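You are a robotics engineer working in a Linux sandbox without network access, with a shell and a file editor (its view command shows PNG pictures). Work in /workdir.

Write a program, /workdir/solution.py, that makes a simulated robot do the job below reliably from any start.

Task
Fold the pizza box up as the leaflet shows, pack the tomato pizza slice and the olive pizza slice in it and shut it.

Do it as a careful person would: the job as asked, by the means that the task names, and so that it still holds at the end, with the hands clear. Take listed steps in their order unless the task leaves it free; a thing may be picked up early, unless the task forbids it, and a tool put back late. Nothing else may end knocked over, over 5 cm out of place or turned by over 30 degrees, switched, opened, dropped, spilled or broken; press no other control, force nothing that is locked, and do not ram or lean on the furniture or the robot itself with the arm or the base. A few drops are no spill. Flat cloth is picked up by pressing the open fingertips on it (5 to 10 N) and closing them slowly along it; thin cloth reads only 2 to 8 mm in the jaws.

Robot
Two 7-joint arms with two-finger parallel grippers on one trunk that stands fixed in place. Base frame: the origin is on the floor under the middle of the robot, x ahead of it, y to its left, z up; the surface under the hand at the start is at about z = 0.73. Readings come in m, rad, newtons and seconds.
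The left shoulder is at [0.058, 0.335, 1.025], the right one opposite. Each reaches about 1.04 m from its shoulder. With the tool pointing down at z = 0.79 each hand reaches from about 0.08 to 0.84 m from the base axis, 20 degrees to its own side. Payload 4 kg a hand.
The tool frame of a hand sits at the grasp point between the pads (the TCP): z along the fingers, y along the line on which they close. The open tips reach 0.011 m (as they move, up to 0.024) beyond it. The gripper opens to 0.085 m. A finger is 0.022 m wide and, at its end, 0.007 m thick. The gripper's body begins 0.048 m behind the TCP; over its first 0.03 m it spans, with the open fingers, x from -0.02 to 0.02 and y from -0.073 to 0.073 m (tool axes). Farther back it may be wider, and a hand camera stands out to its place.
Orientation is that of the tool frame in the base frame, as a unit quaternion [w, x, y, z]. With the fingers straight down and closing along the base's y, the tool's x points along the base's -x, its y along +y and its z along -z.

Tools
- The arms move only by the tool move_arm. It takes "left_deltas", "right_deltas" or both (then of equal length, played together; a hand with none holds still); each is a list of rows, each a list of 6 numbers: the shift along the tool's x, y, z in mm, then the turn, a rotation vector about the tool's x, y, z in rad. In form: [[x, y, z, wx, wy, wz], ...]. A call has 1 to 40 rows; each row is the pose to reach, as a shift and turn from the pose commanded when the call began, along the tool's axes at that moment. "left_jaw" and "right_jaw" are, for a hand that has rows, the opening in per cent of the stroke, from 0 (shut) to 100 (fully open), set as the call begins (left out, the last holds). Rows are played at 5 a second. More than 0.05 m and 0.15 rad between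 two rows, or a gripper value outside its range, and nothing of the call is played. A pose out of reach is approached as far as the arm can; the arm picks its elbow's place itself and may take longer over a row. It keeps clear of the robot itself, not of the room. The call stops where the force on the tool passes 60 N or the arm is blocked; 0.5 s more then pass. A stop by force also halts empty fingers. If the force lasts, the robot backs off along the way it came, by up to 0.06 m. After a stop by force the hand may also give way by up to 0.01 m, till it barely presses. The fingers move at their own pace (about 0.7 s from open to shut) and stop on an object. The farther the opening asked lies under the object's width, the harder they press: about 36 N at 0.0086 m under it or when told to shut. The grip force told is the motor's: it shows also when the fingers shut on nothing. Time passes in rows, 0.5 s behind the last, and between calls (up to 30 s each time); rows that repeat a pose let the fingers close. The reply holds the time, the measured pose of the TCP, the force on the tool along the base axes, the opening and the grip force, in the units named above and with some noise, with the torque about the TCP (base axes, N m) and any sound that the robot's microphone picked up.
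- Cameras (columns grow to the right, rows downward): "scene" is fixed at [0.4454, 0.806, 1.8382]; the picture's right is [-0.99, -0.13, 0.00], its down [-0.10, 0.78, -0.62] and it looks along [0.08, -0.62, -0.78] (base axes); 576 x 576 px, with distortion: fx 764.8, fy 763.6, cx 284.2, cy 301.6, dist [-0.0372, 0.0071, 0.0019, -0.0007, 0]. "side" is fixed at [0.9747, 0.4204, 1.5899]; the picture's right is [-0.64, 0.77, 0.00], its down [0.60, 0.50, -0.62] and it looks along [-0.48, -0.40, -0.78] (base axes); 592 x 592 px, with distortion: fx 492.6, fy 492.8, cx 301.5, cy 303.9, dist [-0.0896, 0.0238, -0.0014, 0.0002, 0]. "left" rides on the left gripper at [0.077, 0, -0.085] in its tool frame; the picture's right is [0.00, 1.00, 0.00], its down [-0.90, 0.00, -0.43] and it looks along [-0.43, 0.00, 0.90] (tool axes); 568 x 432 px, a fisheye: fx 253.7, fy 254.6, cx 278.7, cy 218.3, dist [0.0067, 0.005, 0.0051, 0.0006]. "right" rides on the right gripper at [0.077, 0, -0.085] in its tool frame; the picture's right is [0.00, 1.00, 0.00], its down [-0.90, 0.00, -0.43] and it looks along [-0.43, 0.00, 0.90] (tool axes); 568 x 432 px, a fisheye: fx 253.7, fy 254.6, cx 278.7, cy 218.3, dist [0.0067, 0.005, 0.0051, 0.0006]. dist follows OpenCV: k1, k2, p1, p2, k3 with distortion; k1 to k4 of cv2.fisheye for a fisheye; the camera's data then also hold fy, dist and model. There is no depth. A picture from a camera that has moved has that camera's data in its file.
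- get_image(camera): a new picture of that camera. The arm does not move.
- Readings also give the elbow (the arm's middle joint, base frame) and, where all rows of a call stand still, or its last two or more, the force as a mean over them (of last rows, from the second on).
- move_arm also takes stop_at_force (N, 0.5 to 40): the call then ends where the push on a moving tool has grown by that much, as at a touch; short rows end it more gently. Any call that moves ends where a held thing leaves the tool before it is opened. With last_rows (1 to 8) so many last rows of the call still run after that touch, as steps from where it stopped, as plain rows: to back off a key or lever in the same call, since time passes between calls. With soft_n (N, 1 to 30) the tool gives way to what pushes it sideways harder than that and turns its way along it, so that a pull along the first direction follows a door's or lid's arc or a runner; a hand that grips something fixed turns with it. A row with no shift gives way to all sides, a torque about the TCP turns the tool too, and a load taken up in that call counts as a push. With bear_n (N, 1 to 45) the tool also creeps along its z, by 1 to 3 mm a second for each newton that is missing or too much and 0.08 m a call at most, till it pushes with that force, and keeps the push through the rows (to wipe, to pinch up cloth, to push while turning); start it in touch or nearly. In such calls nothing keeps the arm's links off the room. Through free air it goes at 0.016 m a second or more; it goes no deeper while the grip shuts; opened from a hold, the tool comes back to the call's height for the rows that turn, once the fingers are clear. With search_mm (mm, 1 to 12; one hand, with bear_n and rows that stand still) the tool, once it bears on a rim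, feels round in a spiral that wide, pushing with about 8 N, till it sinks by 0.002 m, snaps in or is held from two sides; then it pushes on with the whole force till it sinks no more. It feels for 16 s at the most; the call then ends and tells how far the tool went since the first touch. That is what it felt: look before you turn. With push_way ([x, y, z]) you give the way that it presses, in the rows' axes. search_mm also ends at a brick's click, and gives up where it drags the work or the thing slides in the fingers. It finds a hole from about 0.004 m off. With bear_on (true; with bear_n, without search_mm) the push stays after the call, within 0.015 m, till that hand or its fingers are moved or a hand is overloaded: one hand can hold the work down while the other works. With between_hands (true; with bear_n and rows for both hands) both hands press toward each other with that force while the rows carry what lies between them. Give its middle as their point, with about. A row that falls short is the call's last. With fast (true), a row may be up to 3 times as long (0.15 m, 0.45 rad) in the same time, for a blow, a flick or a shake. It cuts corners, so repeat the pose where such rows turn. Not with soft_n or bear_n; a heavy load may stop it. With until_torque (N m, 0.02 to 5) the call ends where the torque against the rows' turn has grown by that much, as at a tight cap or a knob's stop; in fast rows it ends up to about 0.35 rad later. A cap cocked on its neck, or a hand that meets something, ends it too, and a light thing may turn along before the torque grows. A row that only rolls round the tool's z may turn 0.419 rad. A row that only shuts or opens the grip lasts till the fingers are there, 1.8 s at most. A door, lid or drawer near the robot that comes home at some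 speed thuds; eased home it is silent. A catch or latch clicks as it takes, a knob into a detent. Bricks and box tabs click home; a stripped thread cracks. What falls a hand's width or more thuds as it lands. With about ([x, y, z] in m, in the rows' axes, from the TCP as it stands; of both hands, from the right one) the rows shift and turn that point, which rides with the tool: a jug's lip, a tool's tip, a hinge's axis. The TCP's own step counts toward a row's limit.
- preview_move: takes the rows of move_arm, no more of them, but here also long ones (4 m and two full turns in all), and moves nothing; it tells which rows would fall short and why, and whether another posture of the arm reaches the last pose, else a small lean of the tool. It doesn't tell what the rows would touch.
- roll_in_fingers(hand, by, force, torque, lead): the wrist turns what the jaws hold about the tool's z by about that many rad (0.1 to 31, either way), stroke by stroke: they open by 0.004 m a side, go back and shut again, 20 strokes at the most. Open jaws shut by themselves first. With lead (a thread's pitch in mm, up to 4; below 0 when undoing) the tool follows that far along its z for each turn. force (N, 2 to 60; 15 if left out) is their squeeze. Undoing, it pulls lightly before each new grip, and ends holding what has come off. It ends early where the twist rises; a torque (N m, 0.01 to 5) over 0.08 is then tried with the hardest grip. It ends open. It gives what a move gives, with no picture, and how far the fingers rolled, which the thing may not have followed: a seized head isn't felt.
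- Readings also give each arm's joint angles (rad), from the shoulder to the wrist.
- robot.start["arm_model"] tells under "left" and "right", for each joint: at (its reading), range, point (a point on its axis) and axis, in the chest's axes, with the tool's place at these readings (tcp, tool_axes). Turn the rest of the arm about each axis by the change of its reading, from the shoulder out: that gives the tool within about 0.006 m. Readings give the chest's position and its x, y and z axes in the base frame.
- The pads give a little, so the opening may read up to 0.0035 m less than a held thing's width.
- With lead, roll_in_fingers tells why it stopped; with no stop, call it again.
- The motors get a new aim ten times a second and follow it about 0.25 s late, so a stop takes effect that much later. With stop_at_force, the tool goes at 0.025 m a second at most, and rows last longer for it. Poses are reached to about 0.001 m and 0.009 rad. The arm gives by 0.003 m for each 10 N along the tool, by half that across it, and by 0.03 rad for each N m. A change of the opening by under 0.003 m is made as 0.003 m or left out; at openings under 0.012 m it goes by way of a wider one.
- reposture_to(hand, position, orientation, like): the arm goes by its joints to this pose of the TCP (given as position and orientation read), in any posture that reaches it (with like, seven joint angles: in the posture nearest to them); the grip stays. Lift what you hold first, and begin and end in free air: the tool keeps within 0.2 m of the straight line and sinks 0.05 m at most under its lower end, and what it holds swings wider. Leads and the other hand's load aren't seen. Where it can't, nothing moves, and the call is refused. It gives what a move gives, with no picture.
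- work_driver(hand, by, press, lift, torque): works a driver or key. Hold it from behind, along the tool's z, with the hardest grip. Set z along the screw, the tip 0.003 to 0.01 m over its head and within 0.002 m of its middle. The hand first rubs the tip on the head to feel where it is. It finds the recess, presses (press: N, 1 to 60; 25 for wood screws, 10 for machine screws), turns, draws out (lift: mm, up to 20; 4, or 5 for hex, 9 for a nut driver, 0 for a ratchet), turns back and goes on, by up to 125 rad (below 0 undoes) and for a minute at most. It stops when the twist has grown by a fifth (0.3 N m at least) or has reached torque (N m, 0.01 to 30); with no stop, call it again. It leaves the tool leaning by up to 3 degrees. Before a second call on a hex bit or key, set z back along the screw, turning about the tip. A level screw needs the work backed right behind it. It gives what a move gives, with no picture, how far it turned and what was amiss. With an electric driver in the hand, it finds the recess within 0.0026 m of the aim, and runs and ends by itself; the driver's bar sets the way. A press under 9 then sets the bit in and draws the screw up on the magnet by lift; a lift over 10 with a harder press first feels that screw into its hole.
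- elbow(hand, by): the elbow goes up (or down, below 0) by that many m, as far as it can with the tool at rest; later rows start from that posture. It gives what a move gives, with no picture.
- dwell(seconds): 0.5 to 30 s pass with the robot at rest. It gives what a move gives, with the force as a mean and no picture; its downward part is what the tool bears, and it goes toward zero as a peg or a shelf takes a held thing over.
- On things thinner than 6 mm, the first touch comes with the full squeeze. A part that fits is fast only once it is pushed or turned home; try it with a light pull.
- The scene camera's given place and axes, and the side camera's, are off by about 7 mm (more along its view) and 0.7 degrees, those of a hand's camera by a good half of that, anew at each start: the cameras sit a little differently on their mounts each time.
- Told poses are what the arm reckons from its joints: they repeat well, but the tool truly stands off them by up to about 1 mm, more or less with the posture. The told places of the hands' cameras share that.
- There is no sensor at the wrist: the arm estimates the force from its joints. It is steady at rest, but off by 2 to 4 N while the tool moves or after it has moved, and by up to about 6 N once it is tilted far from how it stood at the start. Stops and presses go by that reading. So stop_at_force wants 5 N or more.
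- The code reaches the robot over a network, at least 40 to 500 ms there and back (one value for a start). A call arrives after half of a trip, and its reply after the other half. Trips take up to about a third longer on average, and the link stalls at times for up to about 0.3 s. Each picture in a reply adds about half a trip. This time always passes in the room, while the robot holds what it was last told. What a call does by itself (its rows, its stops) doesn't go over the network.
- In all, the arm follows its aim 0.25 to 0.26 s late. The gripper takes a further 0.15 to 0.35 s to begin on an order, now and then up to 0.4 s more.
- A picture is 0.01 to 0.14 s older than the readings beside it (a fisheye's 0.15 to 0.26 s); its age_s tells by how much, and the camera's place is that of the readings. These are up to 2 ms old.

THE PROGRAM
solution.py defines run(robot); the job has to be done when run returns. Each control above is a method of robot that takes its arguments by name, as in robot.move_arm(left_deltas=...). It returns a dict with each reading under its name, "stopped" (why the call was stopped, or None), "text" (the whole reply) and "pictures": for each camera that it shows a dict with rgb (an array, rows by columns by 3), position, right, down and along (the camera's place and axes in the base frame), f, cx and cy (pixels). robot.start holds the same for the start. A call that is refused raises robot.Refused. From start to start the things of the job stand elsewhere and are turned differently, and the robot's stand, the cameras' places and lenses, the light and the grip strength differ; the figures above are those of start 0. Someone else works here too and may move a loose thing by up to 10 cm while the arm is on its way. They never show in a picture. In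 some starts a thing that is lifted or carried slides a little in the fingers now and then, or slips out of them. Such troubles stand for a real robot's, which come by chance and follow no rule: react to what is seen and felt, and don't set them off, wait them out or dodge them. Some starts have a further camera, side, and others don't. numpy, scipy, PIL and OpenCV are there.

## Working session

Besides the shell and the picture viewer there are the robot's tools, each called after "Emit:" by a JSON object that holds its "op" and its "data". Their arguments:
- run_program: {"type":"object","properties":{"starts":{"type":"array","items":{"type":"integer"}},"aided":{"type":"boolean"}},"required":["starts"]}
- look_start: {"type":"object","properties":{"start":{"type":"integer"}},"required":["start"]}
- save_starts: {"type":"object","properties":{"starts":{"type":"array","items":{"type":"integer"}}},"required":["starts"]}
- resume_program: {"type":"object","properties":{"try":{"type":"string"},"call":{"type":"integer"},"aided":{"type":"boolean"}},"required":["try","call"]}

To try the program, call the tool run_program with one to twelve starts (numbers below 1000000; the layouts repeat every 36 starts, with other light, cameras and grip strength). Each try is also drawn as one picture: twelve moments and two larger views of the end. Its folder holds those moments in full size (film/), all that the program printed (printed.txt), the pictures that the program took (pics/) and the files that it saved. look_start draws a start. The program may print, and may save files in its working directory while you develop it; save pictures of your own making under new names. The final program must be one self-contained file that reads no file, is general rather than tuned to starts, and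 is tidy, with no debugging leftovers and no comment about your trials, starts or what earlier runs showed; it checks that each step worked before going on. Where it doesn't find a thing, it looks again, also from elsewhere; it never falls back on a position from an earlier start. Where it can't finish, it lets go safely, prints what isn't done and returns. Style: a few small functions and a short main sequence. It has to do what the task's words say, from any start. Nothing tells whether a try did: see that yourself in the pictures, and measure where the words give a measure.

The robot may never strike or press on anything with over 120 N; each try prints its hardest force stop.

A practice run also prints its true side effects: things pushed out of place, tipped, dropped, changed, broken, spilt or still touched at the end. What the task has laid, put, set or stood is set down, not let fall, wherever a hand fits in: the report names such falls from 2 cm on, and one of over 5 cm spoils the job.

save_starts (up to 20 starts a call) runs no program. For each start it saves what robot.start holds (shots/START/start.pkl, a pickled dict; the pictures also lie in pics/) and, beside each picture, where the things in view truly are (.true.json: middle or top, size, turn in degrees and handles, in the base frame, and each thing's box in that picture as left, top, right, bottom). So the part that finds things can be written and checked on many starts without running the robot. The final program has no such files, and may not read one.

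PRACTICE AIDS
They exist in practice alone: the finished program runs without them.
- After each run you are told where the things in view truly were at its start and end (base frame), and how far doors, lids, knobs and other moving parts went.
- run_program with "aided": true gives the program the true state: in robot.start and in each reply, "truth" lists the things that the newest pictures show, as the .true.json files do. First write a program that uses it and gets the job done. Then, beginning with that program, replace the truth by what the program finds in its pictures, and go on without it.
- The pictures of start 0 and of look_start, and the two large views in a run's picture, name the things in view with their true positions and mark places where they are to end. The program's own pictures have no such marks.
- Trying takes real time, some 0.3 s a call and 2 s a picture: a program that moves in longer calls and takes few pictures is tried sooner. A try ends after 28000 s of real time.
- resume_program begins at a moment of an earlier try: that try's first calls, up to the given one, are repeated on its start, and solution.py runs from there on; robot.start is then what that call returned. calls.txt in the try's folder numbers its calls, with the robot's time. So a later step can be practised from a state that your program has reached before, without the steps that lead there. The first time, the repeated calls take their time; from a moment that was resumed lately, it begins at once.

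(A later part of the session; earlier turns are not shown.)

```bash
cd /workdir; cat p/e_job.py p/f_steps.py
```

```text
# ---------------------------------------------------------------- what is known of the table

FOLDS = (90, 100, 80, 70, 60, 50, 40, 30, 20, 0, -12, -24)


class Job:
    """The arms, the cameras and what has been seen of the box."""

    def __init__(self, robot):
        self.robot, self.arms = robot, Arms(robot)
        self.mounts, self.whites = dict.fromkeys(HANDS, np.zeros(6)), {}
        self.place, self.angles = np.array([450.0, -150, 180]), dict.fromkeys(PANELS, 0)
        self.edge, self.slices, self.clearance = None, [], 200

    @property
    def box(self):
        return on_table(*self.place)

    @property
    def board(self):
        """The y at which the board under the slices begins."""
        return min(apply(on_table(*piece.place), SLICE)[:, 1].min() for piece in self.slices) - 22

    def at(self, tip, camera=180, lean=0, gap=0):
        """A finger's pose, given in the box frame."""
        return self.box @ finger(tip, camera, lean, gap)

    def view(self, hand):
        picture = self.robot.get_image(camera=hand)["pictures"][hand]
        if hand not in self.whites:
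            self.whites[hand] = table_tint(picture)
        return View(hand, picture, self.mounts[hand], self.whites[hand])

    def locate(self, views, hinges=()):
        """The box's place, its angles and how many points of its rim are seen; a new place has to fit clearly better."""
        best = (self.place, self.angles, -20)
        found = search_box(views, self.place, self.angles, self.place[2] + np.arange(-40, 41, 4))
        for place, reaches in ((self.place, (9, 7, 6)), (found, (24, 16, 10, 6))):
            angles = dict(self.angles)
            for name in hinges:
                angles[name] = search_angle(views, place, angles, name, FOLDS)
            place, angles, _, misses = fit_box(views, place, angles, reaches)
            if (misses < 2).sum() > 1.1 * best[2] + 12:
                best = (place, angles, (misses < 2).sum())
        return best

    def see(self, hands, hinges=()):
        """Find the box and the angles of these hinges from where the hands are."""
        place, angles, seen = self.locate([self.view(hand) for hand in hands], hinges)
        if seen < 50 * len(hands):
            raise Trouble("the box is not seen")
        self.place = place
        self.angles.update({name: angles[name] for name in hinges})

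    def look(self, hinges=()):
        """Clear the box with both hands and see it from above; if that fails, from higher up."""
        for height in (self.clearance, 330):
            self.arms.lift(HANDS, height - 90)
            self.arms.travel({hand: overhead(hand, self.place[:2] + (-30, aside), height)
                              for hand, aside in zip(HANDS, (100, -200))}, gap=0)
            try:
                return self.see(HANDS, hinges)
            except Trouble:
                if height == 330:
                    raise

    def hold(self, holder, spot, lean, worker, hover, camera=180):
        """Press the card down at `spot` with one hand and bring the other to the pose `hover`, from where it looks."""
        above, on = (self.at((*spot, z), camera, lean) for z in (80, 5 + 7 * abs(sin(lean))))
        self.arms.travel({holder: above, worker: hover}, gap=0)
        self.confirm(worker)
        self.arms.move({holder: on}, 120)
        self.arms.bear(holder)

    def confirm(self, hand):
        """Make sure that the box still lies where it was seen."""
        place, _, seen = self.locate([self.view(hand)])
        if seen > 35 and np.any(abs(place - self.place) > (12, 10, 4)):
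            raise Trouble("the box has moved")

    def stretch(self, spot):
        """The lean toward its own side that the left hand needs to reach this spot of the box."""
        x, y, _ = apply(self.box, (*spot, 0)) - SHOULDERS["left"]
        return -np.degrees(np.arcsin(np.clip((-y - np.sqrt(max(REACH ** 2 - x ** 2, 0))) / HAND, 0, 0.6)))


def survey(job):
    """See the flat blank with the cameras turned both ways, which also tells how they sit on the hands."""
    arms, views = job.arms, []
    arms.move({hand: shift(40 * Z) @ arms.aim[hand] for hand in HANDS}, gap=0)
    for camera, x in ((180, 470), (0, None)):
        for hand, y in zip(HANDS, (130, -250)):
            like = job.robot.start[f"{hand}_joint angles"] if camera else ELBOW_UP
            arms.reposture(hand, finger((x or job.place[0] - 20, y, TABLE + 320), camera), like)
        views += [job.view(hand) for hand in HANDS]
        job.place = search_box(views[-2:], job.place, {}, range(0, 360, 4))
    job.place, _, job.mounts, misses = fit_box(views, job.place, {}, mounts=True)
    if len(misses) < 300 or np.mean(misses < 1.5) < 0.85:
        raise Trouble("the views of the blank do not agree")
    job.edge = table_edge(views, job.place[1])
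    job.slices = max((find_slices(view, (480, 100), 360) for view in views[::2]), key=len)
    if not job.slices:
        raise Trouble("the slices are not seen")


# ---------------------------------------------------------------- moving the box

def near(place, goal):
    return np.all(abs(np.r_[place[:2] - goal[:2], wrap(place[2] - goal[2])]) < (9, 14, 4))


def drag(job, goal):
    """Slide the flat blank under two fingers so that its middle nears `goal`; the fingers slip, so go farther."""
    middle = apply(job.box, 85 * Y)
    way = 1.2 * np.r_[goal[:2] - middle[:2], wrap(goal[2] - job.place[2])]
    way /= max(1, np.linalg.norm(way[:2]) / 170, abs(way[2]) / 45)
    apart = min(205, 100 / max(abs(sin(job.place[2])), 0.1))

    def fingers(share, z):
        moved = shift(middle + share * np.r_[way[:2], 0]) @ turn(share * way[2] * Z)
        return {hand: finger(apply(moved, (0, side * apart, z)), 0, 12 * side) for hand, side in zip(HANDS, (1, -1))}
    job.arms.travel(fingers(0, 60), gap=0)
    job.arms.move(fingers(0, 10), 120)
    job.arms.move(fingers(0, -5), 40, pushing=True)
    stroke = [fingers(share, -5) for share in np.linspace(0.2, 1, 5)]
    job.arms.move({hand: [poses[hand] for poses in stroke] for hand in HANDS}, 50, pushing=True)


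def board_on_blank(job):
    """The pose of the board, x along the gap between its slices, if it lies on the blank."""
    if len(job.slices) == 2:
        first, second = (piece.place for piece in job.slices)
        across = second - first
        board = on_table(*(first + second)[:2] / 2, wrap(np.degrees(np.arctan2(-across[0], across[1])), 215, 180))
        places = grid(board[:2, 3], 150, 3)
        under = paint([apply(board, np.sign(SLICE) * 88)[:, :2]], places)
        card = paint([corners[:, :2] for corners in folded(job.box, {})], places)
        if 75 < np.linalg.norm(across[:2]) < 100 and (under * card).any():
            return board


def pull_from_under(job, board):
    """Hold the board down between its slices, at the end farther from the blank, and draw the blank away."""
    middle = apply(job.box, 85 * Y)
    end = 50 * np.sign((board[:3, 3] - middle) @ board[:3, 0])

    def fingers(on_board, on_card, away=0):
        return {"left": board @ finger((end, 0, on_board), 0), "right": finger(middle + (0, -away, on_card), 0, -12)}
    job.arms.travel(fingers(80, 60), gap=0)
    job.arms.move(fingers(30, 12), 100)
    job.arms.move(fingers(10, -7), 30, pushing=True)
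    job.arms.move(fingers(10, -7, 120), 40, pushing=True)


def lay_out(job):
    """Bring the blank square in front of the robot, clear of the table's edge and of the board."""
    goal = np.array([max(job.edge + 175, 355), min(job.board - 260, -50), 180])
    for _ in range(14):
        if near(job.place, goal):
            return
        if (board := board_on_blank(job)) is not None:
            pull_from_under(job, board)
        elif abs(wrap(job.place[2] - 180)) < 50:
            drag(job, goal - (0, 85, 0))
        else:
            room = np.array([job.edge + 205, goal[1] - 200, 180])
            there = np.linalg.norm(apply(job.box, 85 * Y)[:2] - room[:2]) < 60
            drag(job, room if there else np.r_[room[:2], job.place[2]])
        job.look()
    raise Trouble("the blank does not slide into place")


def carry(job, margin):
    """Slide the tray by its front wall to beside the board, `margin` from the table's edge."""
    arms, goal = job.arms, np.array([max(job.edge, 195) + margin, min(job.board - 135, -10), 180])
    for _ in range(3):
        if near(job.place, goal):
            return
        arms.travel({"left": job.at((0, -92.3, 100), gap=40)}, gap=40)
        arms.move({"left": job.at((0, -92.3, 20), gap=40)}, 100)
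        arms.move({"left": job.at((0, -92.3, 20), gap=6)}, gap=0, rest=6, pushing=True)
        if 4 < arms.gap("left") < 9:
            job.place = goal
            arms.move({"left": job.at((0, -92.3, 20), gap=6)}, 80, 17, pushing=True)
        arms.grip("left", 30)
        job.look()
    raise Trouble("the tray does not slide into place")


# ---------------------------------------------------------------- folding

class Flap:
    """An upright finger that works on a flap; its inner tip goes to places (outward, up) from the hinge."""

    def __init__(self, job, hand, hinge, outward, length, camera):
        self.job, self.hand, self.hinge, self.outward = job, hand, np.array([*hinge, 0.0]), outward
        self.length, self.camera = length, camera
        self.lean = job.stretch(hinge) if hand == "left" and outward[0] else 0

    def pose(self, out, up):
        return self.job.at(self.hinge + (out + 11) * self.outward + (up - 7 * sin(self.lean)) * Z, self.camera, self.lean)

    def go(self, places, speed=50):
        """Returns by how much the card holds the finger back at the last place."""
        arms, path = self.job.arms, [self.pose(*place) for place in places]
        arms.move({self.hand: path}, speed, pushing=True)
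        return (arms.felt(self.hand) - path[-1])[:3, 3] @ self.job.box[:3, :3] @ self.outward

    def seat(self, up):
        """Set the finger on the table and push it 9 mm into the flap's edge, wherever that is felt."""
        self.go([(self.length + 7, up), (self.length + 7, 6)], 100)
        places = [(self.length + 7, -1.8)]
        for _ in range(3):
            off = self.go(places + [(self.length - 9, -1.8)], 40) - 9
            self.hinge, places = self.hinge + off * self.outward, []
            if abs(off) < 1.3:
                return

    def rise(self, *angles):
        return self.go([(self.length * cos(a) - 9, 0.95 * self.length * sin(a) - 0.5) for a in angles])

    def loosen(self):
        """Take the flat flap's edge up by friction, and seat the finger at it anew."""
        for _ in range(4):
            self.seat(25)
            if self.rise(1, 2, 3.5, 5, 7.5, 10, 13, 16, 19, 22) > 3:
                break
        self.seat(20)

    def fold(self, angle, top):
        """Take the flap from its present angle over to `top`, since it springs back by some 60 degrees."""
        if angle < 20:
            for _ in range(3):
                self.loosen()
                if self.rise(2, 4, 7, 11, 15, 19, 23) > 3:
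                    break
        else:
            self.go([(self.length + 7, 60), (self.length + 7, 4)], 100)
            self.rise(11, 17, 23)
        self.rise(28, 34, 40)
        radius = 0.8 * self.length
        arc = [(radius * cos(a) + sin(a), 0.75 + radius * sin(a) - cos(a)) for a in np.linspace(110, top, 4)]
        self.go([(1, 0.61 * self.length), *arc])
        self.job.arms.wait(10)
        self.go([*arc[-2::-1], (20, radius), (24, 75)], 60)


def fold_side(job, side):
    worker, holder, s = ("left", "right", 1) if side == "near" else ("right", "left", -1)
    flap = Flap(job, worker, (91 * s, -40), s * X, 51.5, 90 + 90 * s)
    job.hold(holder, (-25 * s, -40 + 30 * s), 45 * s, worker, flap.pose(58, 110), flap.camera)
    flap.fold(job.angles[f"{side} side"], 154)
    job.angles.update({f"{side} back ear": -12, f"{side} front ear": -12})


def fold_ear(job, side, end):
    """Sweep an ear of a standing side round to the inside."""
    s, t = 1 if side == "near" else -1, 1 if end == "back" else -1
    worker, holder, spot, lean = ("left", "right", (0, 50), 30) if t < 0 else \
        ("left", "right", (-30, 195), 30) if s > 0 else ("right", "left", (0, -55), -35)

    tilt = min(job.stretch((s * x, t * y)) for x, y in ((136, 132), (48, 125), (14, 58))) if worker == "left" else 0

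    def beside(x, y, z=50):
        return job.at((s * x, t * y, z), lean=tilt) @ shift((32 + tilt / 2) * Z)

    def sweep(places, speed):
        job.arms.move({worker: [beside(*place) for place in places]}, speed, pushing=True)
    job.hold(holder, spot, lean, worker, beside(136, 132, 130))
    sweep([(136, 132)], 80)
    sweep([(75, 134), (48, 120), (42, 90), (48, 66), *[(59, 59)] * 10], 50)
    sweep([(40, 58), (14, 58)], 60)


def raise_front(job):
    """Lift the front's three panels by their edge, stand the wall against the ears and crease its top."""
    inner = Flap(job, "left", (0, -149), -Y, 53.5, 90)
    job.hold("right", (0, 50), 30, "left", inner.pose(60, 120))
    if job.angles["front wall"] < 20:
        inner.loosen()
    else:
        inner.go([(60, 100), (60, 4)], 100)
    front = Flap(job, "left", inner.hinge[:2] + (0, 54.4), -Y, 107.9, 90)
    front.rise(1, 2, 3.5, 5.5, 7.5, 10, 13, 16, 20, 24, 28, 33, 38, 44)
    arc = [(r * cos(a), r * sin(a)) for r, a in ((98, 54), (96, 72), (92, 88))]
    arc += [(3.6 + 43 * cos(a), 52 + 43 * sin(a)) for a in (135, 150, 165, 180)] + [(-36, 42)]
    front.go(arc)
    job.arms.wait(8)
    front.go([*arc[-2::-1], (75, 80), (80, 120)], 70)
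    job.angles.update({"front wall": 45, "wall top": 33, "inner wall": 33})


def lock_front(job):
    """Roll the inner wall over the ears between open jaws, hold its foot at the slots and press the tabs home."""
    arms, clicks = job.arms, job.arms.clicks

    def jaws(out, up, lean=0, gap=32):
        """The outer finger's tip lies `out` before the front wall's hinge."""
        return job.at((-55, -94.6 - out + gap / 2 * cos(lean), up + gap / 2 * sin(lean)), lean=-lean, gap=gap)
    job.hold("right", (0, 50), 30, "left", jaws(110, 110, 50), camera=0)
    arc = [jaws(80 * cos(a) + 28, 80 * sin(a) - 33, 50) for a in (45, 55, 65, 75, 85, 97, 107)]
    arms.move({"left": [jaws(105, 26, 50), arc[0]]}, 100, gap=32)
    arms.move({"left": arc}, 40, pushing=True)
    for p in ((3, 43, 35), (3, 43, 20), (2.5, 42, 0), (2.5, 30), (2, 18), (2, 6)):
        arms.move({"left": jaws(*p)}, 30, 15, pushing=True)
    arms.move({"left": jaws(2, 6, 0, 18)}, 10, gap=18, rest=2, pushing=True)
    arms.move({"left": jaws(0.75, 8, 0, 6)}, 10, gap=0, rest=6, pushing=True)
    arms.lift(["right"], 85)
    arms.move({"right": [job.at((60, -92, z), 0, 18) for z in (85, 58)]}, 100)
    arms.bear("right", 35)
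    arms.grip("left", 8, 8)
    arms.wait(2)
    arms.grip("left", 24)
    arms.move({"right": [job.at((60, y, z), 0, 18) for y, z in ((-90, 75), (-20, 120))]})
    if arms.clicks == clicks:
        raise Trouble("the tabs have not clicked")
    job.angles.update({"wall top": 90, "inner wall": 90})


def fold_flap(job, top):
    flap = Flap(job, "right", (0, 328.2), Y, 44.5, 270)
    job.hold("left", (0, 195), -45, "right", flap.pose(52, 110))
    flap.fold(job.angles["flap"], top)


def lid_arc(angle):
    """Where the flap's hinge is when back wall and lid swing up together."""
    return BACK_HINGE * Y + 234 * (cos(angle) * Y + sin(angle) * Z)


def pinch(job, hand, pose):
    job.arms.move({hand: pose}, gap=0, rest=6, pushing=True)
    if not 0.8 < job.arms.gap(hand) < 4:
        raise Trouble("the flap is not in the jaws")


def raise_back(job):
    """Stand the back wall and lid up by the flap, then lay them back to fold the wings against the table."""
    arms = job.arms
    carry(job, 165)
    if job.angles["flap"] < 60:
        fold_flap(job, 140)
        job.look(["flap"])
    job.hold("left", (0, -5), -25, "right", job.at(lid_arc(0) + 100 * Z, gap=56))
    swing = [job.at(lid_arc(a) + 10 * Z, gap=1.5) for a in (0, 5, 10, 20, 30, 40, 50, 60, 70, 80, 88)]
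    arms.move({"right": swing[0]}, 100, gap=56)
    pinch(job, "right", swing[0])
    arms.move({"right": swing + swing[-1:] * 8}, 100, pushing=True)
    held = arms.gap("right") > 0.8
    if held:
        arms.move({"right": swing[::-1]}, 100, pushing=True)
    arms.grip("right", 85)
    job.angles.update({"lid": 3, "flap": 40})
    if not held:
        raise Trouble("the lid has slipped")


def fold_wing(job, side):
    carry(job, 165 if side == "near" else 115)
    worker, holder, spot, lean, s = ("left", "right", (-25, 280), 40, 1) if side == "near" else \
        ("right", "left", (0, 210), -45, -1)
    flap = Flap(job, worker, (87.3 * s, 225 if side == "near" else 245), s * X, 43.7, 180)
    job.hold(holder, spot, lean, worker, flap.pose(51, 110))
    flap.fold(job.angles[f"{side} wing"], 160)


# ---------------------------------------------------------------- packing and shutting

SLOTS = (53, -22)


def in_tray(job, piece):
    """The slice's Y in the tray, or None if it does not lie wholly inside."""
    corners = apply(np.linalg.inv(job.box) @ on_table(*piece.place), SLICE)
    return corners[:, 1].mean() if np.all(abs(corners[:, :2]) < (86, 91)) else None


def slices_seen(job, spot, height=190, yaw=0):
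    """The slices around a spot of the table, seen from above by the left hand: the Ys of the packed, and the loose."""
    job.arms.lift(["left"], 100)
    job.arms.travel({"left": overhead("left", apply(on_table(*spot, yaw), -40 * X)[:2], height, yaw)}, gap=0)
    seen = find_slices(job.view("left"), spot, 230)
    return [in_tray(job, piece) for piece in seen if in_tray(job, piece) is not None], \
        [piece for piece in seen if in_tray(job, piece) is None]


def pick(job, piece):
    """Look at the slice once more from close by, feel for what it lies on and take it gently by its sides."""
    arms = job.arms

    def over(z, gap):
        return on_table(*piece.place[:2], wrap(piece.place[2], 215, 180)) @ finger((0, 0, z), 0, gap=gap)
    for _ in range(3):
        aimed = piece.place
        loose = slices_seen(job, aimed[:2], 110, wrap(aimed[2], 215, 180))[1]
        if not loose:
            raise Trouble("the slice is not seen")
        piece = max(loose, key=lambda other: other.redness)
        if np.linalg.norm(piece.place[:2] - aimed[:2]) < 15:
            break
    arms.travel({"left": over(100, 70)}, gap=70)
    arms.move({"left": over(36, 70)}, 100)
    arms.move({"left": over(-3, 70)}, 20, stop_at_force=7)
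    floor = (arms.felt("left") - over(0, 70))[2, 3]
    if floor > 19:
        raise Trouble("a finger has met the slice")
    arms.move({"left": over(floor + 3, 50)}, 40)
    arms.grip("left", 48, 6)
    arms.lift(["left"], 70, 70)


def put(job, y):
    arms = job.arms
    arms.travel({"left": job.at((0, y, 68), gap=50)}, speed=120)
    if arms.reading["left_grasp_force"] < 0.7:
        arms.grip("left", 44)
        if arms.reading["left_grasp_force"] < 0.7:
            raise Trouble("the slice is not in the jaws")
    arms.move({"left": job.at((0, y, 5), gap=50)}, 25, pushing=True, stop_at_force=8)
    arms.grip("left", 58)
    arms.lift(["left"], 80, 100)


def pack(job):
    """Put the slices in the tray, the redder one first, until both are seen lying there."""
    x, y = job.place[:2]
    spots = [(x + 90, job.board + 100), (x + 20, y + 130), (x + 190, job.board + 170), (x + 20, job.board + 200)]
    for _ in range(6):
        packed = slices_seen(job, (x, y))[0]
        if len(packed) == 2:
            return
        for spot in spots:
            loose = slices_seen(job, spot)[1]
            if len(loose) >= 2 - len(packed):
                break
        if not loose:
            break
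        pick(job, max(loose, key=lambda piece: piece.redness))
        put(job, max(SLOTS, key=lambda slot: abs(slot - packed[0])) if packed else SLOTS[0])
    raise Trouble("a slice is not in the tray")


def behind_lid(job, fold, along, lean, clear=0, wall=90):
    """A finger's pose that bears on the lid's outside, `along` from its hinge, with the lid folded by `fold`."""
    up, out = (0, cos(wall + fold), sin(wall + fold)), (0, sin(wall + fold), -cos(wall + fold))
    hinge = (0, BACK_HINGE + WALL * cos(wall), 0.75 + WALL * sin(wall))
    return job.at(hinge + along * np.array(up) + (1 + clear) * np.array(out), 90, lean) @ shift(11 * X)


def before_front(job, y, z, lean=70):
    return job.at((0, y, z), 90, -lean)


def stand_lid(job):
    """Swing the lid up by its flap with the left hand and hand it over to the right one's finger."""
    arms = job.arms

    def on_flap(angle, off=18):
        tilt = max(112 + 0.15 * angle, 90 - job.stretch((0, 320)))
        return job.at(lid_arc(angle) + off * (cos(tilt) * Y + sin(tilt) * Z), lean=90 - tilt, gap=1.5)
    arms.travel({"left": on_flap(0, 90), "right": job.at((0, 430, 200), 90, 20)})
    arms.move({"left": on_flap(0)}, 100, gap=36)
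    pinch(job, "left", on_flap(0))
    arms.move({"left": [on_flap(a) for a in (5, 10, 20, 30, 40, 50, 60, 70, 78, 85)]}, 100, pushing=True)
    if arms.gap("left") < 0.8:
        raise Trouble("the lid has slipped")
    arms.move({"right": [behind_lid(job, 0, 70, 45, clear, 85) for clear in (70, 12, 1)]}, 120, pushing=True)
    arms.grip("left", 50, 3)
    arms.move({"left": on_flap(85, 80)})


def shut(job):
    """Fold the lid over against a finger at the front, tuck the flap in and press the lid home."""
    arms, job.clearance = job.arms, 320
    stand_lid(job)
    arms.travel({"left": before_front(job, -130, 220, 50)}, gap=0)
    arms.move({"left": [before_front(job, y, 38, 60) for y in (-135, -101)]}, 150, pushing=True)
    folding = ((0, 45, 40), (15, 40, 35), (30, 40, 28), (45, 42, 20), (58, 70, 12), (66, 100, 6), (70, 120, 0))
    arms.move({"right": [behind_lid(job, *step) for step in folding]}, 40, 25, pushing=True)
    arms.move({"left": [before_front(job, -130, 45, 62), before_front(job, -130, 115)]}, 100, pushing=True)
    arms.move({"left": [before_front(job, y, -15 - y) for y in (-105, -95, -84)]}, 35, pushing=True)
    arms.move({"left": before_front(job, -87.5, 66.5), "right": behind_lid(job, 80, 135, 0)}, 30, pushing=True)
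    arms.move({"left": before_front(job, -125, 75)}, 60, pushing=True)
    pressing = [behind_lid(job, *step) for step in ((85, 150, 0), (89, 155, 0), (91.5, 158, 0))]
    arms.move({"right": pressing + pressing[-1:] * 8}, 25, pushing=True, stop_at_force=15)
    arms.lift(["right"], 110, 50)
    job.angles.update({"back wall": 90, "lid": 90})


# ---------------------------------------------------------------- the job

Step = namedtuple("Step", "name action wanted")
STEPS = [
    Step("laying out the blank", lay_out, {}),
    *(Step(f"the {side} side", partial(fold_side, side=side), {f"{side} side": 72}) for side in ("near", "far")),
    *(Step(f"the {side} {end} ear", partial(fold_ear, side=side, end=end), {f"{side} {end} ear": 62})
      for side, end in (("far", "back"), ("near", "back"), ("near", "front"), ("far", "front"))),
    Step("the front wall", raise_front, {"front wall": 28}),
    Step("the inner wall", lock_front, {"front wall": 80}),
    Step("the back wall", raise_back, {"flap": 0}),
    *(Step(f"the {side} wing", partial(fold_wing, side=side), {f"{side} wing": 82}) for side in ("near", "far")),
    Step("the flap", partial(fold_flap, top=165), {"flap": 80}),
    Step("packing the slices", pack, {}),
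    Step("shutting the lid", shut, {"lid": 84, "back wall": 75}),
]


def attempt(job, step):
    """Do a step and look whether its hinges stand as wanted; three tries."""
    for _ in range(3):
        try:
            step.action(job)
            worked = True
        except Trouble as trouble:
            print(f"{step.name}: {trouble}")
            job.arms.let_go()
            worked = False
        if step.wanted or not worked:
            job.look(step.wanted)
        if worked and all(job.angles[name] >= least for name, least in step.wanted.items()):
            return
    raise Trouble(f"{step.name} did not work")


def run(robot):
    job = Job(robot)
    try:
        survey(job)
        for step in STEPS:
            attempt(job, step)
    except (Trouble, robot.Refused) as trouble:
        print(f"Not done: {trouble}")
```

```bash
cd /workdir; cat p/b_vis.py p/c_vis.py; cat w/dbg.py w/mk.py w/lg.sh w/ed.py
```

```text
# ---------------------------------------------------------------- seeing

CARD_TINT = 0.42  # by how much log(red / blue) of the card lies above that of the table


def table_tint(picture):
    """The tint that is frequent in the picture together with the tint of card."""
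    rgb = cv2.GaussianBlur(picture["rgb"].astype(np.float32), (0, 0), 1.5)
    rgb = rgb[rgb.min(2) > 30]
    counts, bins = np.histogram(np.log(rgb[:, 0] / rgb[:, 2]), np.arange(-0.3, 1.3, 0.02))
    counts, apart = np.convolve(counts, [1, 2, 3, 2, 1], "same"), round(CARD_TINT / 0.02)
    return bins[np.argmax(counts[:-apart] * counts[apart:].astype(float))] + 0.01


class View:
    """A picture of a hand's camera. `tint` is 0 on the table and 1 on card."""

    def __init__(self, hand, picture, mount, white):
        self.hand, self.picture, self.white = hand, picture, white
        self.told = shift(1000 * np.array(picture["position"]))
        self.told[:3, :3] = Rotation.from_matrix(
            np.column_stack([picture[axis] for axis in ("right", "down", "along")])).as_matrix()
        self.camera = self.mounted(mount)
        self.rgb = cv2.GaussianBlur(picture["rgb"].astype(np.float32), (0, 0), 0.7) + 1
        down, across = np.indices(self.rgb.shape[:2])
        down, across = (down - picture["cy"]) / picture["f"], abs(across - picture["cx"]) / picture["f"]
        self.rgb[(down > 0.27) | (down > 0.07) & (across < 0.16)] = np.nan
        self.tint = np.minimum((np.log(self.rgb[..., 0] / self.rgb[..., 2]) - white) / CARD_TINT, 1)
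        self.tint[~(self.rgb.max(2) > 22)] = np.nan

    def mounted(self, mount):
        return self.told @ shift(mount[:3]) @ turn(mount[3:])

    def sample(self, image, xy, z=TABLE):
        """The image's values at a two-dimensional array of places on a level plane."""
        rays = apply(np.linalg.inv(self.camera), np.dstack([xy, np.full(xy.shape[:2], z)]))
        radius = np.hypot(rays[..., 0], rays[..., 1]) + 1e-9
        angle = np.arctan2(radius, rays[..., 2])
        scale = angle * np.polyval([*self.picture["dist"][::-1], 1], angle ** 2) / radius
        u = self.picture["f"] * scale * rays[..., 0] + self.picture["cx"]
        v = self.picture["fy"] * scale * rays[..., 1] + self.picture["cy"]
        u[angle > 1.15] = -9
        return cv2.remap(image, np.float32(u), np.float32(v), cv2.INTER_LINEAR, borderValue=[np.nan] * 4)

    def evidence(self, xy):
        """+1 where card is seen, -1 where the table is, 0 where neither."""
        return np.nan_to_num(np.clip(4 * self.sample(self.tint, xy) - 2, -1, 1))


def cast(camera, points):
    """Where the rays from a camera through these points meet the table."""
    eye = camera[:3, 3]
    return eye[:2] + (points[:, :2] - eye[:2]) * (eye[2] - TABLE) / np.maximum(eye[2] - points[:, 2:], 10)


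def grid(middle, half, step):
    """Places in a square; the rows run along y."""
    offsets = np.arange(-half, half + step / 2, step)
    return np.dstack(np.meshgrid(middle[0] + offsets, middle[1] + offsets))


def paint(polygons, places):
    """1 at the places of a grid that these polygons cover."""
    mask, step = np.zeros(places.shape[:2], np.float32), places[0, 1, 0] - places[0, 0, 0]
    for polygon in polygons:
        cv2.fillConvexPoly(mask, np.int32((polygon - places[0, 0]) / step * 16), 1, shift=4)
    return mask


def silhouette(view, place, angles):
    return [cast(view.camera, corners) for corners in folded(on_table(*place), angles)]


def best_match(evidence, places, templates):
    """The score and the (x, y, yaw) at which one of the templates, given by yaw, fits best."""
    best = (-np.inf, None)
    for yaw, template in templates:
        scores = cv2.filter2D(evidence, -1, template, borderType=cv2.BORDER_CONSTANT)
        index = np.unravel_index(scores.argmax(), scores.shape)
        if scores[index] > best[0]:
            best = (scores[index], np.array([*places[index], yaw]))
    return best


def search_box(views, place, angles, yaws):
    """The box's rough place, from where its silhouette covers the most card and the least table."""
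    places = grid(place[:2], 600, 5)
    evidence = np.float32(sum(view.evidence(places) for view in views))

    def template(yaw):
        mask = sum(paint(silhouette(view, (*place[:2], yaw), angles), grid(place[:2], 400, 5)) for view in views)
        return 1.5 * mask - 0.5 * cv2.dilate(mask, np.ones((7, 7)))
    return best_match(evidence, places, ((yaw, template(yaw)) for yaw in yaws))[1]


def search_angle(views, place, angles, name, candidates):
    """The angle of one hinge that explains the views best; the first candidate wins a tie."""
    places = grid(apply(on_table(*place), 85 * Y), 400, 2.5)
    evidence = [view.evidence(places) for view in views]
    scores = np.array([sum((paint(silhouette(view, place, {**angles, name: angle}), places) * seen).sum()
                           for view, seen in zip(views, evidence)) for angle in candidates])
    return candidates[np.argmax(scores > scores.max() - 15)]


def rim():
    """Points along the edges of all panels: each lies a share of the way between two corners."""
    rows, first = [], 0
    for panel in PANELS.values():
        for i, corner in enumerate(panel.outline):
            j = (i + 1) % len(panel.outline)
            count = int(np.linalg.norm(panel.outline[j] - corner) / 7)
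            rows += [(first + i, first + j, (k + 1) / (count + 1)) for k in range(count)]
        first += len(panel.outline)
    start, end, share = np.array(rows).T
    return start.astype(int), end.astype(int), share[:, None]


def rim_points(corners, which=slice(None), table=rim()):
    start, end, share = (column[which] for column in table)
    corners = np.vstack(corners)
    along = corners[end] - corners[start]
    return corners[start] + share * along, along


def find_edges(view, place, angles, reach):
    """Where the card's edge is seen within `reach` of the silhouette.

    Returns the indices of the rim points, their outward normals and the edge in the camera's frame."""
    corners = folded(on_table(*place), angles)
    points, along = rim_points(corners)
    flat = cast(view.camera, points)
    normal = (cast(view.camera, points + along / 100) - flat)[:, ::-1] * (1, -1)
    normal /= np.linalg.norm(normal, axis=1, keepdims=True) + 1e-9
    places = grid(np.mean(flat, axis=0), 500, 2)
    mask = paint(silhouette(view, place, angles), places)

    def covered(distance):
        cells = np.rint((flat + distance * normal - places[0, 0]) / 2).astype(int).clip(0, len(mask) - 1)
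        return mask[cells[:, 1], cells[:, 0]] > 0
    normal[covered(5)] *= -1
    which = np.flatnonzero(covered(-5) & ~covered(5) & ~covered(9))
    offsets = np.arange(-reach - 4, reach + 4.1, 0.5)
    profile = view.sample(view.tint, flat[which, None] + offsets[:, None] * normal[which, None])
    means = np.lib.stride_tricks.sliding_window_view(profile, 8, axis=1).mean(2)
    inner, outer = means[:, :-9], means[:, 9:]
    drop = np.where((inner > 0.5) & (outer < 0.5), inner - outer, 0)
    weight = np.clip(drop - 0.8 * drop.max(1, keepdims=True), 0, None) + 1e-9
    offset = weight @ offsets[8:-8] / weight.sum(1)
    good = (drop.max(1) > 0.4) & (abs(offset) < reach - 1)
    edge = np.c_[flat[which] + offset[:, None] * normal[which], np.full(len(which), TABLE)]
    return which[good], normal[which[good]], apply(np.linalg.inv(view.camera), edge[good])


def fit_box(views, place, angles, reaches=(24, 16, 10, 6), mounts=None):
    """Fit the box's place and bent hinges, and the cameras' `mounts` if given, to the card's edges.

    Returns the place, the angles, the mounts and how many points of the rim agree with the fit."""
    names = [name for name in angles if angles[name]]
    first = np.r_[place, 0, [angles[name] for name in names], [0.0] * (12 if mounts else 0)]
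    leeway = np.r_[99, 99, 99, 1, [10] * len(names), [4, 4, 6, 0.5, 0.5, 0.5] * (2 if mounts else 0)]

    def unpack(values):
        return values[:3], {**angles, **dict(zip(names, values[4:]))}, \
            mounts and dict(zip(HANDS, values[-12:].reshape(2, 6)))

    def misses(values, edges):
        place, angles, mounts = unpack(values)
        corners, rows = folded(on_table(*place), angles), []
        for view, (which, normal, edge) in zip(views, edges):
            camera = view.mounted(mounts[view.hand]) if mounts else view.camera
            gap = cast(camera, apply(camera, edge)) - cast(camera, rim_points(corners, which)[0])
            rows.append((gap * normal).sum(1) - values[3])
        return np.concatenate(rows)

    def cost(values, edges, scale):
        miss = misses(values, edges) / scale
        return np.r_[(values - first) / leeway, scale * np.sign(miss) * np.sqrt(np.log1p(miss ** 2))]

    values = first
    for reach in reaches:
        edges = [find_edges(view, *unpack(values)[:2], reach) for view in views]
        values = least_squares(cost, values, args=(edges, reach / 5), x_scale=np.minimum(leeway, 4), max_nfev=20).x
        for view in views if mounts else ():
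            view.camera = view.mounted(unpack(values)[2][view.hand])
    return *unpack(values), abs(misses(values, edges))


Slice = namedtuple("Slice", "place redness")
SLICE = np.array([(-62.5, -27, 0), (62.5, -27, 0), (62.5, 27, 0), (-62.5, 27, 0)])


def slice_mask(place, places, margin=0):
    return paint([apply(on_table(*place), SLICE + margin * np.sign(SLICE))[:, :2]], places)


def slice_templates(yaws, step):
    """For each yaw, weights that give the mean over a slice less the mean around it."""
    for yaw in yaws:
        inner, outer = (slice_mask((0, 0, yaw), grid((0, 0), 84, step), margin) for margin in (-step / 2, 8))
        yield yaw, inner / inner.sum() - (outer - inner) / (outer - inner).sum()


def find_slices(view, middle, half):
    """The slices in a square of the table, told by their toppings' speckles of red and green."""
    places, found = grid(middle, half, 3), []
    rgb = view.sample(view.rgb, places, TABLE + 22)
    red = np.log(rgb[..., 0] / rgb[..., 1])
    warm = np.uint8((rgb[..., 0] > 1.3 * np.exp(view.white) * rgb[..., 2]) & (places[..., 1] < BENCH_END))
    warm = cv2.erode(cv2.morphologyEx(warm, cv2.MORPH_CLOSE, np.ones((7, 7))), np.ones((7, 7)))
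    speckle = np.minimum(np.nan_to_num(abs(red - cv2.GaussianBlur(red, (5, 5), 2))) / 0.07, 1) * warm
    for _ in range(2):
        score, place = best_match(speckle, places, slice_templates(range(0, 180, 9), 3))
        if score > 0.2:
            found.append(measure_slice(view, place))
            speckle[slice_mask(found[-1].place, places, 12) > 0] = 0
    return found


def measure_slice(view, place):
    """Fit a rectangle to the slice's warm colour."""
    places = grid(place[:2], 100, 1)
    rgb = view.sample(view.rgb, places, TABLE + 24)
    warmth = np.nan_to_num(rgb[..., 0] - np.exp(view.white) * rgb[..., 2])
    warmth = cv2.morphologyEx(warmth, cv2.MORPH_CLOSE, cv2.getStructuringElement(cv2.MORPH_ELLIPSE, (17, 17)))
    for spread in (16, 3):
        level = np.median(warmth[slice_mask(place, places, -8) > 0]) + 1
        evidence = np.clip(warmth / level - 0.6, 0, 0.3) * slice_mask(place, places, 24)
        place = best_match(evidence, places, slice_templates(place[2] + np.linspace(-spread, spread, 7), 1))[1]
    topping = np.nansum(rgb[slice_mask(place, places, -12) > 0], axis=0) + 1
    return Slice(place, topping[0] / topping[1])


def table_edge(views, y):
    """The x of the last long step from dark to bright in front of the robot."""
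    places = grid((300, y), 400, 2)[:, 125:245]
    light = np.log(np.vstack([view.sample(view.rgb, places)[..., 0] for view in views]))
    rise = np.ma.median(np.ma.masked_invalid(light[:, 5:] - light[:, :-5]), axis=0).filled(0)
    steps = np.flatnonzero(rise > 0.1)
    if not len(steps):
        raise Trouble("the table's edge is not seen")
    return places[0, steps[-1], 0]




# ================================================================ practice harness (not part of the final program)
import builtins, pickle, traceback, time as _time
np.set_printoptions(precision=1, suppress=True, linewidth=220)
def print(*a):
    with open('log.txt', 'a') as f: builtins.print(*a, file=f)
SHORT = {'near side': 'right side', 'far side': 'left side', 'near wing': 'right lid wing', 'far wing': 'left lid wing', 'flap': 'lid flap',
         **{f'{a} {e} ear': f'{b} {e} ear' for a, b in (('near', 'right'), ('far', 'left')) for e in ('front', 'back')}}
abbr = lambda n: ''.join(w[0] if i < len(n.split()) - 1 else w[:4] for i, w in enumerate(n.split()))
class Spy:
    def __init__(s, robot):
        s.r, s.start, s.Refused, s.n, s.T, s.t, s.seen, s.fresh = robot, robot.start, robot.Refused, BASE, {}, 0, {}, set()
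        s.note(robot.start)
    def note(s, r):
        t = r.get('truth')
        if t:
            for x in (t['things'] if isinstance(t, dict) else t): s.T[x['name']] = x; s.fresh.add(x['name'])
        s.t = r.get('t', s.t)
    def angle(s, n): return s.T.get('pizza box ' + SHORT.get(n, n), {}).get('now')
    def changes(s):
        o = []
        for n in PANELS:
            a = s.angle(n)
            if a is not None and abs(a - s.seen.get(n, 0)) > 2.5: s.seen[n] = a; o.append('%s=%.0f' % (abbr(n), a))
        for n, t in s.T.items():
            if n in ('pizza box', 'tomato pizza slice', 'olive pizza slice', 'serving board', 'pizza box leaflet'):
                k = np.r_[np.array(t['centre']) * 1000, t['yaw'] % 360, t['tilt']]
                if n not in s.seen or abs(k - s.seen[n]).max() > 2.5: s.seen[n] = k; o.append('%s%s' % (n.split()[0 if 'slice' in n else -1], k.round().astype(int).tolist()))
        return ' '.join(o)
    def __getattr__(s, name):
        def call(**kw):
            r = getattr(s.r, name)(**kw); s.n += 1; s.note(r)
            if name != 'get_image':
                extra = [l[:170] for l in r['text'].split('\n') if l and not l.startswith(('stopped: no', 'stopped: None', 't:', 'left_', 'right_', 'chest', 'stops so far', 'left joints', 'right joints'))]
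                who = [f.name for f in traceback.extract_stack()[:-1] if f.name not in ('play', 'move', 'run', 'attempt', '<module>', '_run', '_run_code', '_run_module_as_main', 'run_steps')][-2:]
                hs = [h for h in HANDS if h + '_deltas' in kw] or [kw.get('hand', 'left')]
                print('%s%d t%.0f %s' % ('!' if extra else ' ', s.n, s.t, '.'.join(who)), *['%s F%s w%.0f/%.1f j7=%.1f' % (h[0], np.round(r[h + '_contact_force']).astype(int).tolist(), r[h + '_gripper_width'] * 1000, r[h + '_grasp_force'], r[h + '_joint angles'][6]) for h in hs], s.changes(), extra or '')
            return r
        return call
    def place(s):
        P = []; Q = []
        for n, q in ((' left side', (-91, 0)), (' right side', (91, 0)), (' front wall', (0, -94.6)), (' back wall', (0, 94.7)), (' lid flap', None), ('', (0, 0))):
            t = s.T.get('pizza box' + n)
            if t and q and 'pizza box' + n in s.fresh: P.append(t['pivot' if n else 'centre'][:2]); Q.append(q)
        if len(P) < 3: return None
        P = np.array(P) @ [1000, 1000j]; Q = np.array(Q) @ [1, 1j]
        r = ((P - P.mean()) * np.conj(Q - Q.mean())).sum(); r /= abs(r); c = P.mean() - r * Q.mean()
        return np.array([c.real, c.imag, np.degrees(np.angle(r)) % 360])
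_see, _fit, _attempt, _survey, _find = Job.see, fit_box, attempt, survey, find_slices
LAST = {}
def fit_box(*a, **k):
    r = _fit(*a, **k); LAST['q'] = '%d/%d' % ((r[3] < 2).sum(), len(r[3])); return r
def state(job): return dict(place=job.place, angles=job.angles, mounts=job.mounts, whites=job.whites, edge=job.edge, slices=[tuple(p) for p in job.slices])
def report(job, tag, hinges=()):
    spy = job.robot; tr = spy.place()
    err = None if tr is None else np.r_[job.place[:2] - tr[:2], wrap(job.place[2] - tr[2])]
    off = ['%s %.0f/%.0f' % (abbr(n), a, spy.angle(n)) for n, a in job.angles.items() if spy.angle(n) is not None and (n in hinges or abs(a - spy.angle(n)) > 14 and not n.endswith(' ear'))]
    print('%s%d %s' % ('*' if err is not None and abs(err).max() > 2.5 else '-', spy.n, tag), job.place, 'err', err, LAST.get('q'), *off, spy.changes())
def see(job, hands, hinges=(), **k):
    spy = job.robot; spy.fresh.clear(); before = pickle.loads(pickle.dumps(state(job))); n = spy.n
    try: return _see(job, hands, hinges, **k)
    finally:
        report(job, 'see ' + ''.join(h[0] for h in hands), hinges)
        LOG.append(dict(n=n, hands=list(hands), hinges=list(hinges), before=before, truth=spy.place(), angles={a: spy.angle(a) for a in PANELS})); pickle.dump(LOG, open('sees.pkl', 'wb'))
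Job.see = see; LOG = []
_locate = Job.locate
def locate(job, views, hinges=()):
    if len(views) == 1: job.robot.fresh.clear()
    r = _locate(job, views, hinges); LAST['q'] = r[2]; d = r[0] - job.place
    if len(views) == 1 and (r[2] < 45 or np.any(abs(d) > (6, 6, 2))): print('*%d confirm' % job.robot.n, d, r[2])
    return r
Job.locate = locate
def find_slices(*a):
    r = _find(*a); print('-  slices', [(p.place.round().tolist(), round(float(p.redness), 2)) for p in r]); return r
def attempt(job, step):
    print('#STEP', step.name, 'call', job.robot.n, 't%.0f' % job.robot.t); pickle.dump(state(job), open('state_%d.pkl' % job.robot.n, 'wb'))
    _attempt(job, step)
def survey(job):
    if STATE:
        job.__dict__.update(STATE); job.slices = [Slice(*p) for p in job.slices]; return
    _survey(job); report(job, 'survey'); print('-  edge', job.edge, 'board', job.board, job.mounts)
_run = run
def run(robot):
    spy = Spy(robot); STEPS[:] = STEPS[FIRST:LAST_STEP]
    try: _run(spy)
    except Exception: print('!CRASH', traceback.format_exc())
    print('#END call', spy.n, 't%.0f' % spy.t, {abbr(n): round(spy.angle(n)) for n in PANELS if spy.angle(n) is not None})
"""mk.py [final] | [first last [run call]]: build solution.py"""
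import sys,glob,pickle,numpy as np
src=''.join(open(f).read() for f in sorted(glob.glob('/workdir/p/*.py')))
a=sys.argv[1:]
if a!=['final']:
    first,last=(int(a[0]),int(a[1])) if a else (0,99); st=None; base=0
    if len(a)>2:
        base=int(a[3]); st=pickle.load(open(glob.glob(f'/workdir/runs/{a[2]}*/state_{base}.pkl')[0],'rb'))
    np.set_printoptions(precision=5,linewidth=10**6)
    src+='\nfrom numpy import array\nFIRST,LAST_STEP,BASE,STATE=%d,%d,%d,%r\n'%(first,last,base,st)+open('/workdir/w/dbg.py').read()
open('/workdir/solution.py','w').write(src); compile(src,'s','exec')
#!/bin/bash
# lg.sh RUN [pattern]: the log without the quiet lines and without grip / joint readings
f=$(ls -d /workdir/runs/$1*/log.txt | head -1)
sed -E "s/\['stops so far[^']*'\]//; s/'stops so far[^']*', //; s/ j7=[-0-9.]+//g; s/ w0\/[0-9.]+//g; s/\(the readings.*//; s/; the commanded pose.*//" $f | grep -E "${2:-.}" | cut -c1-${3:-200}
def sub(f,a,b,n=1):
    f='/workdir/'+f; s=open(f).read(); assert s.count(a)>=1,(f,a); open(f,'w').write(s.replace(a,b) if n==0 else s.replace(a,b,n))
def between(f,a,b,new):
    f='/workdir/'+f; s=open(f).read(); i=s.index(a); j=s.index(b,i+1) if b else len(s); open(f,'w').write(s[:i]+new+s[j:])
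```

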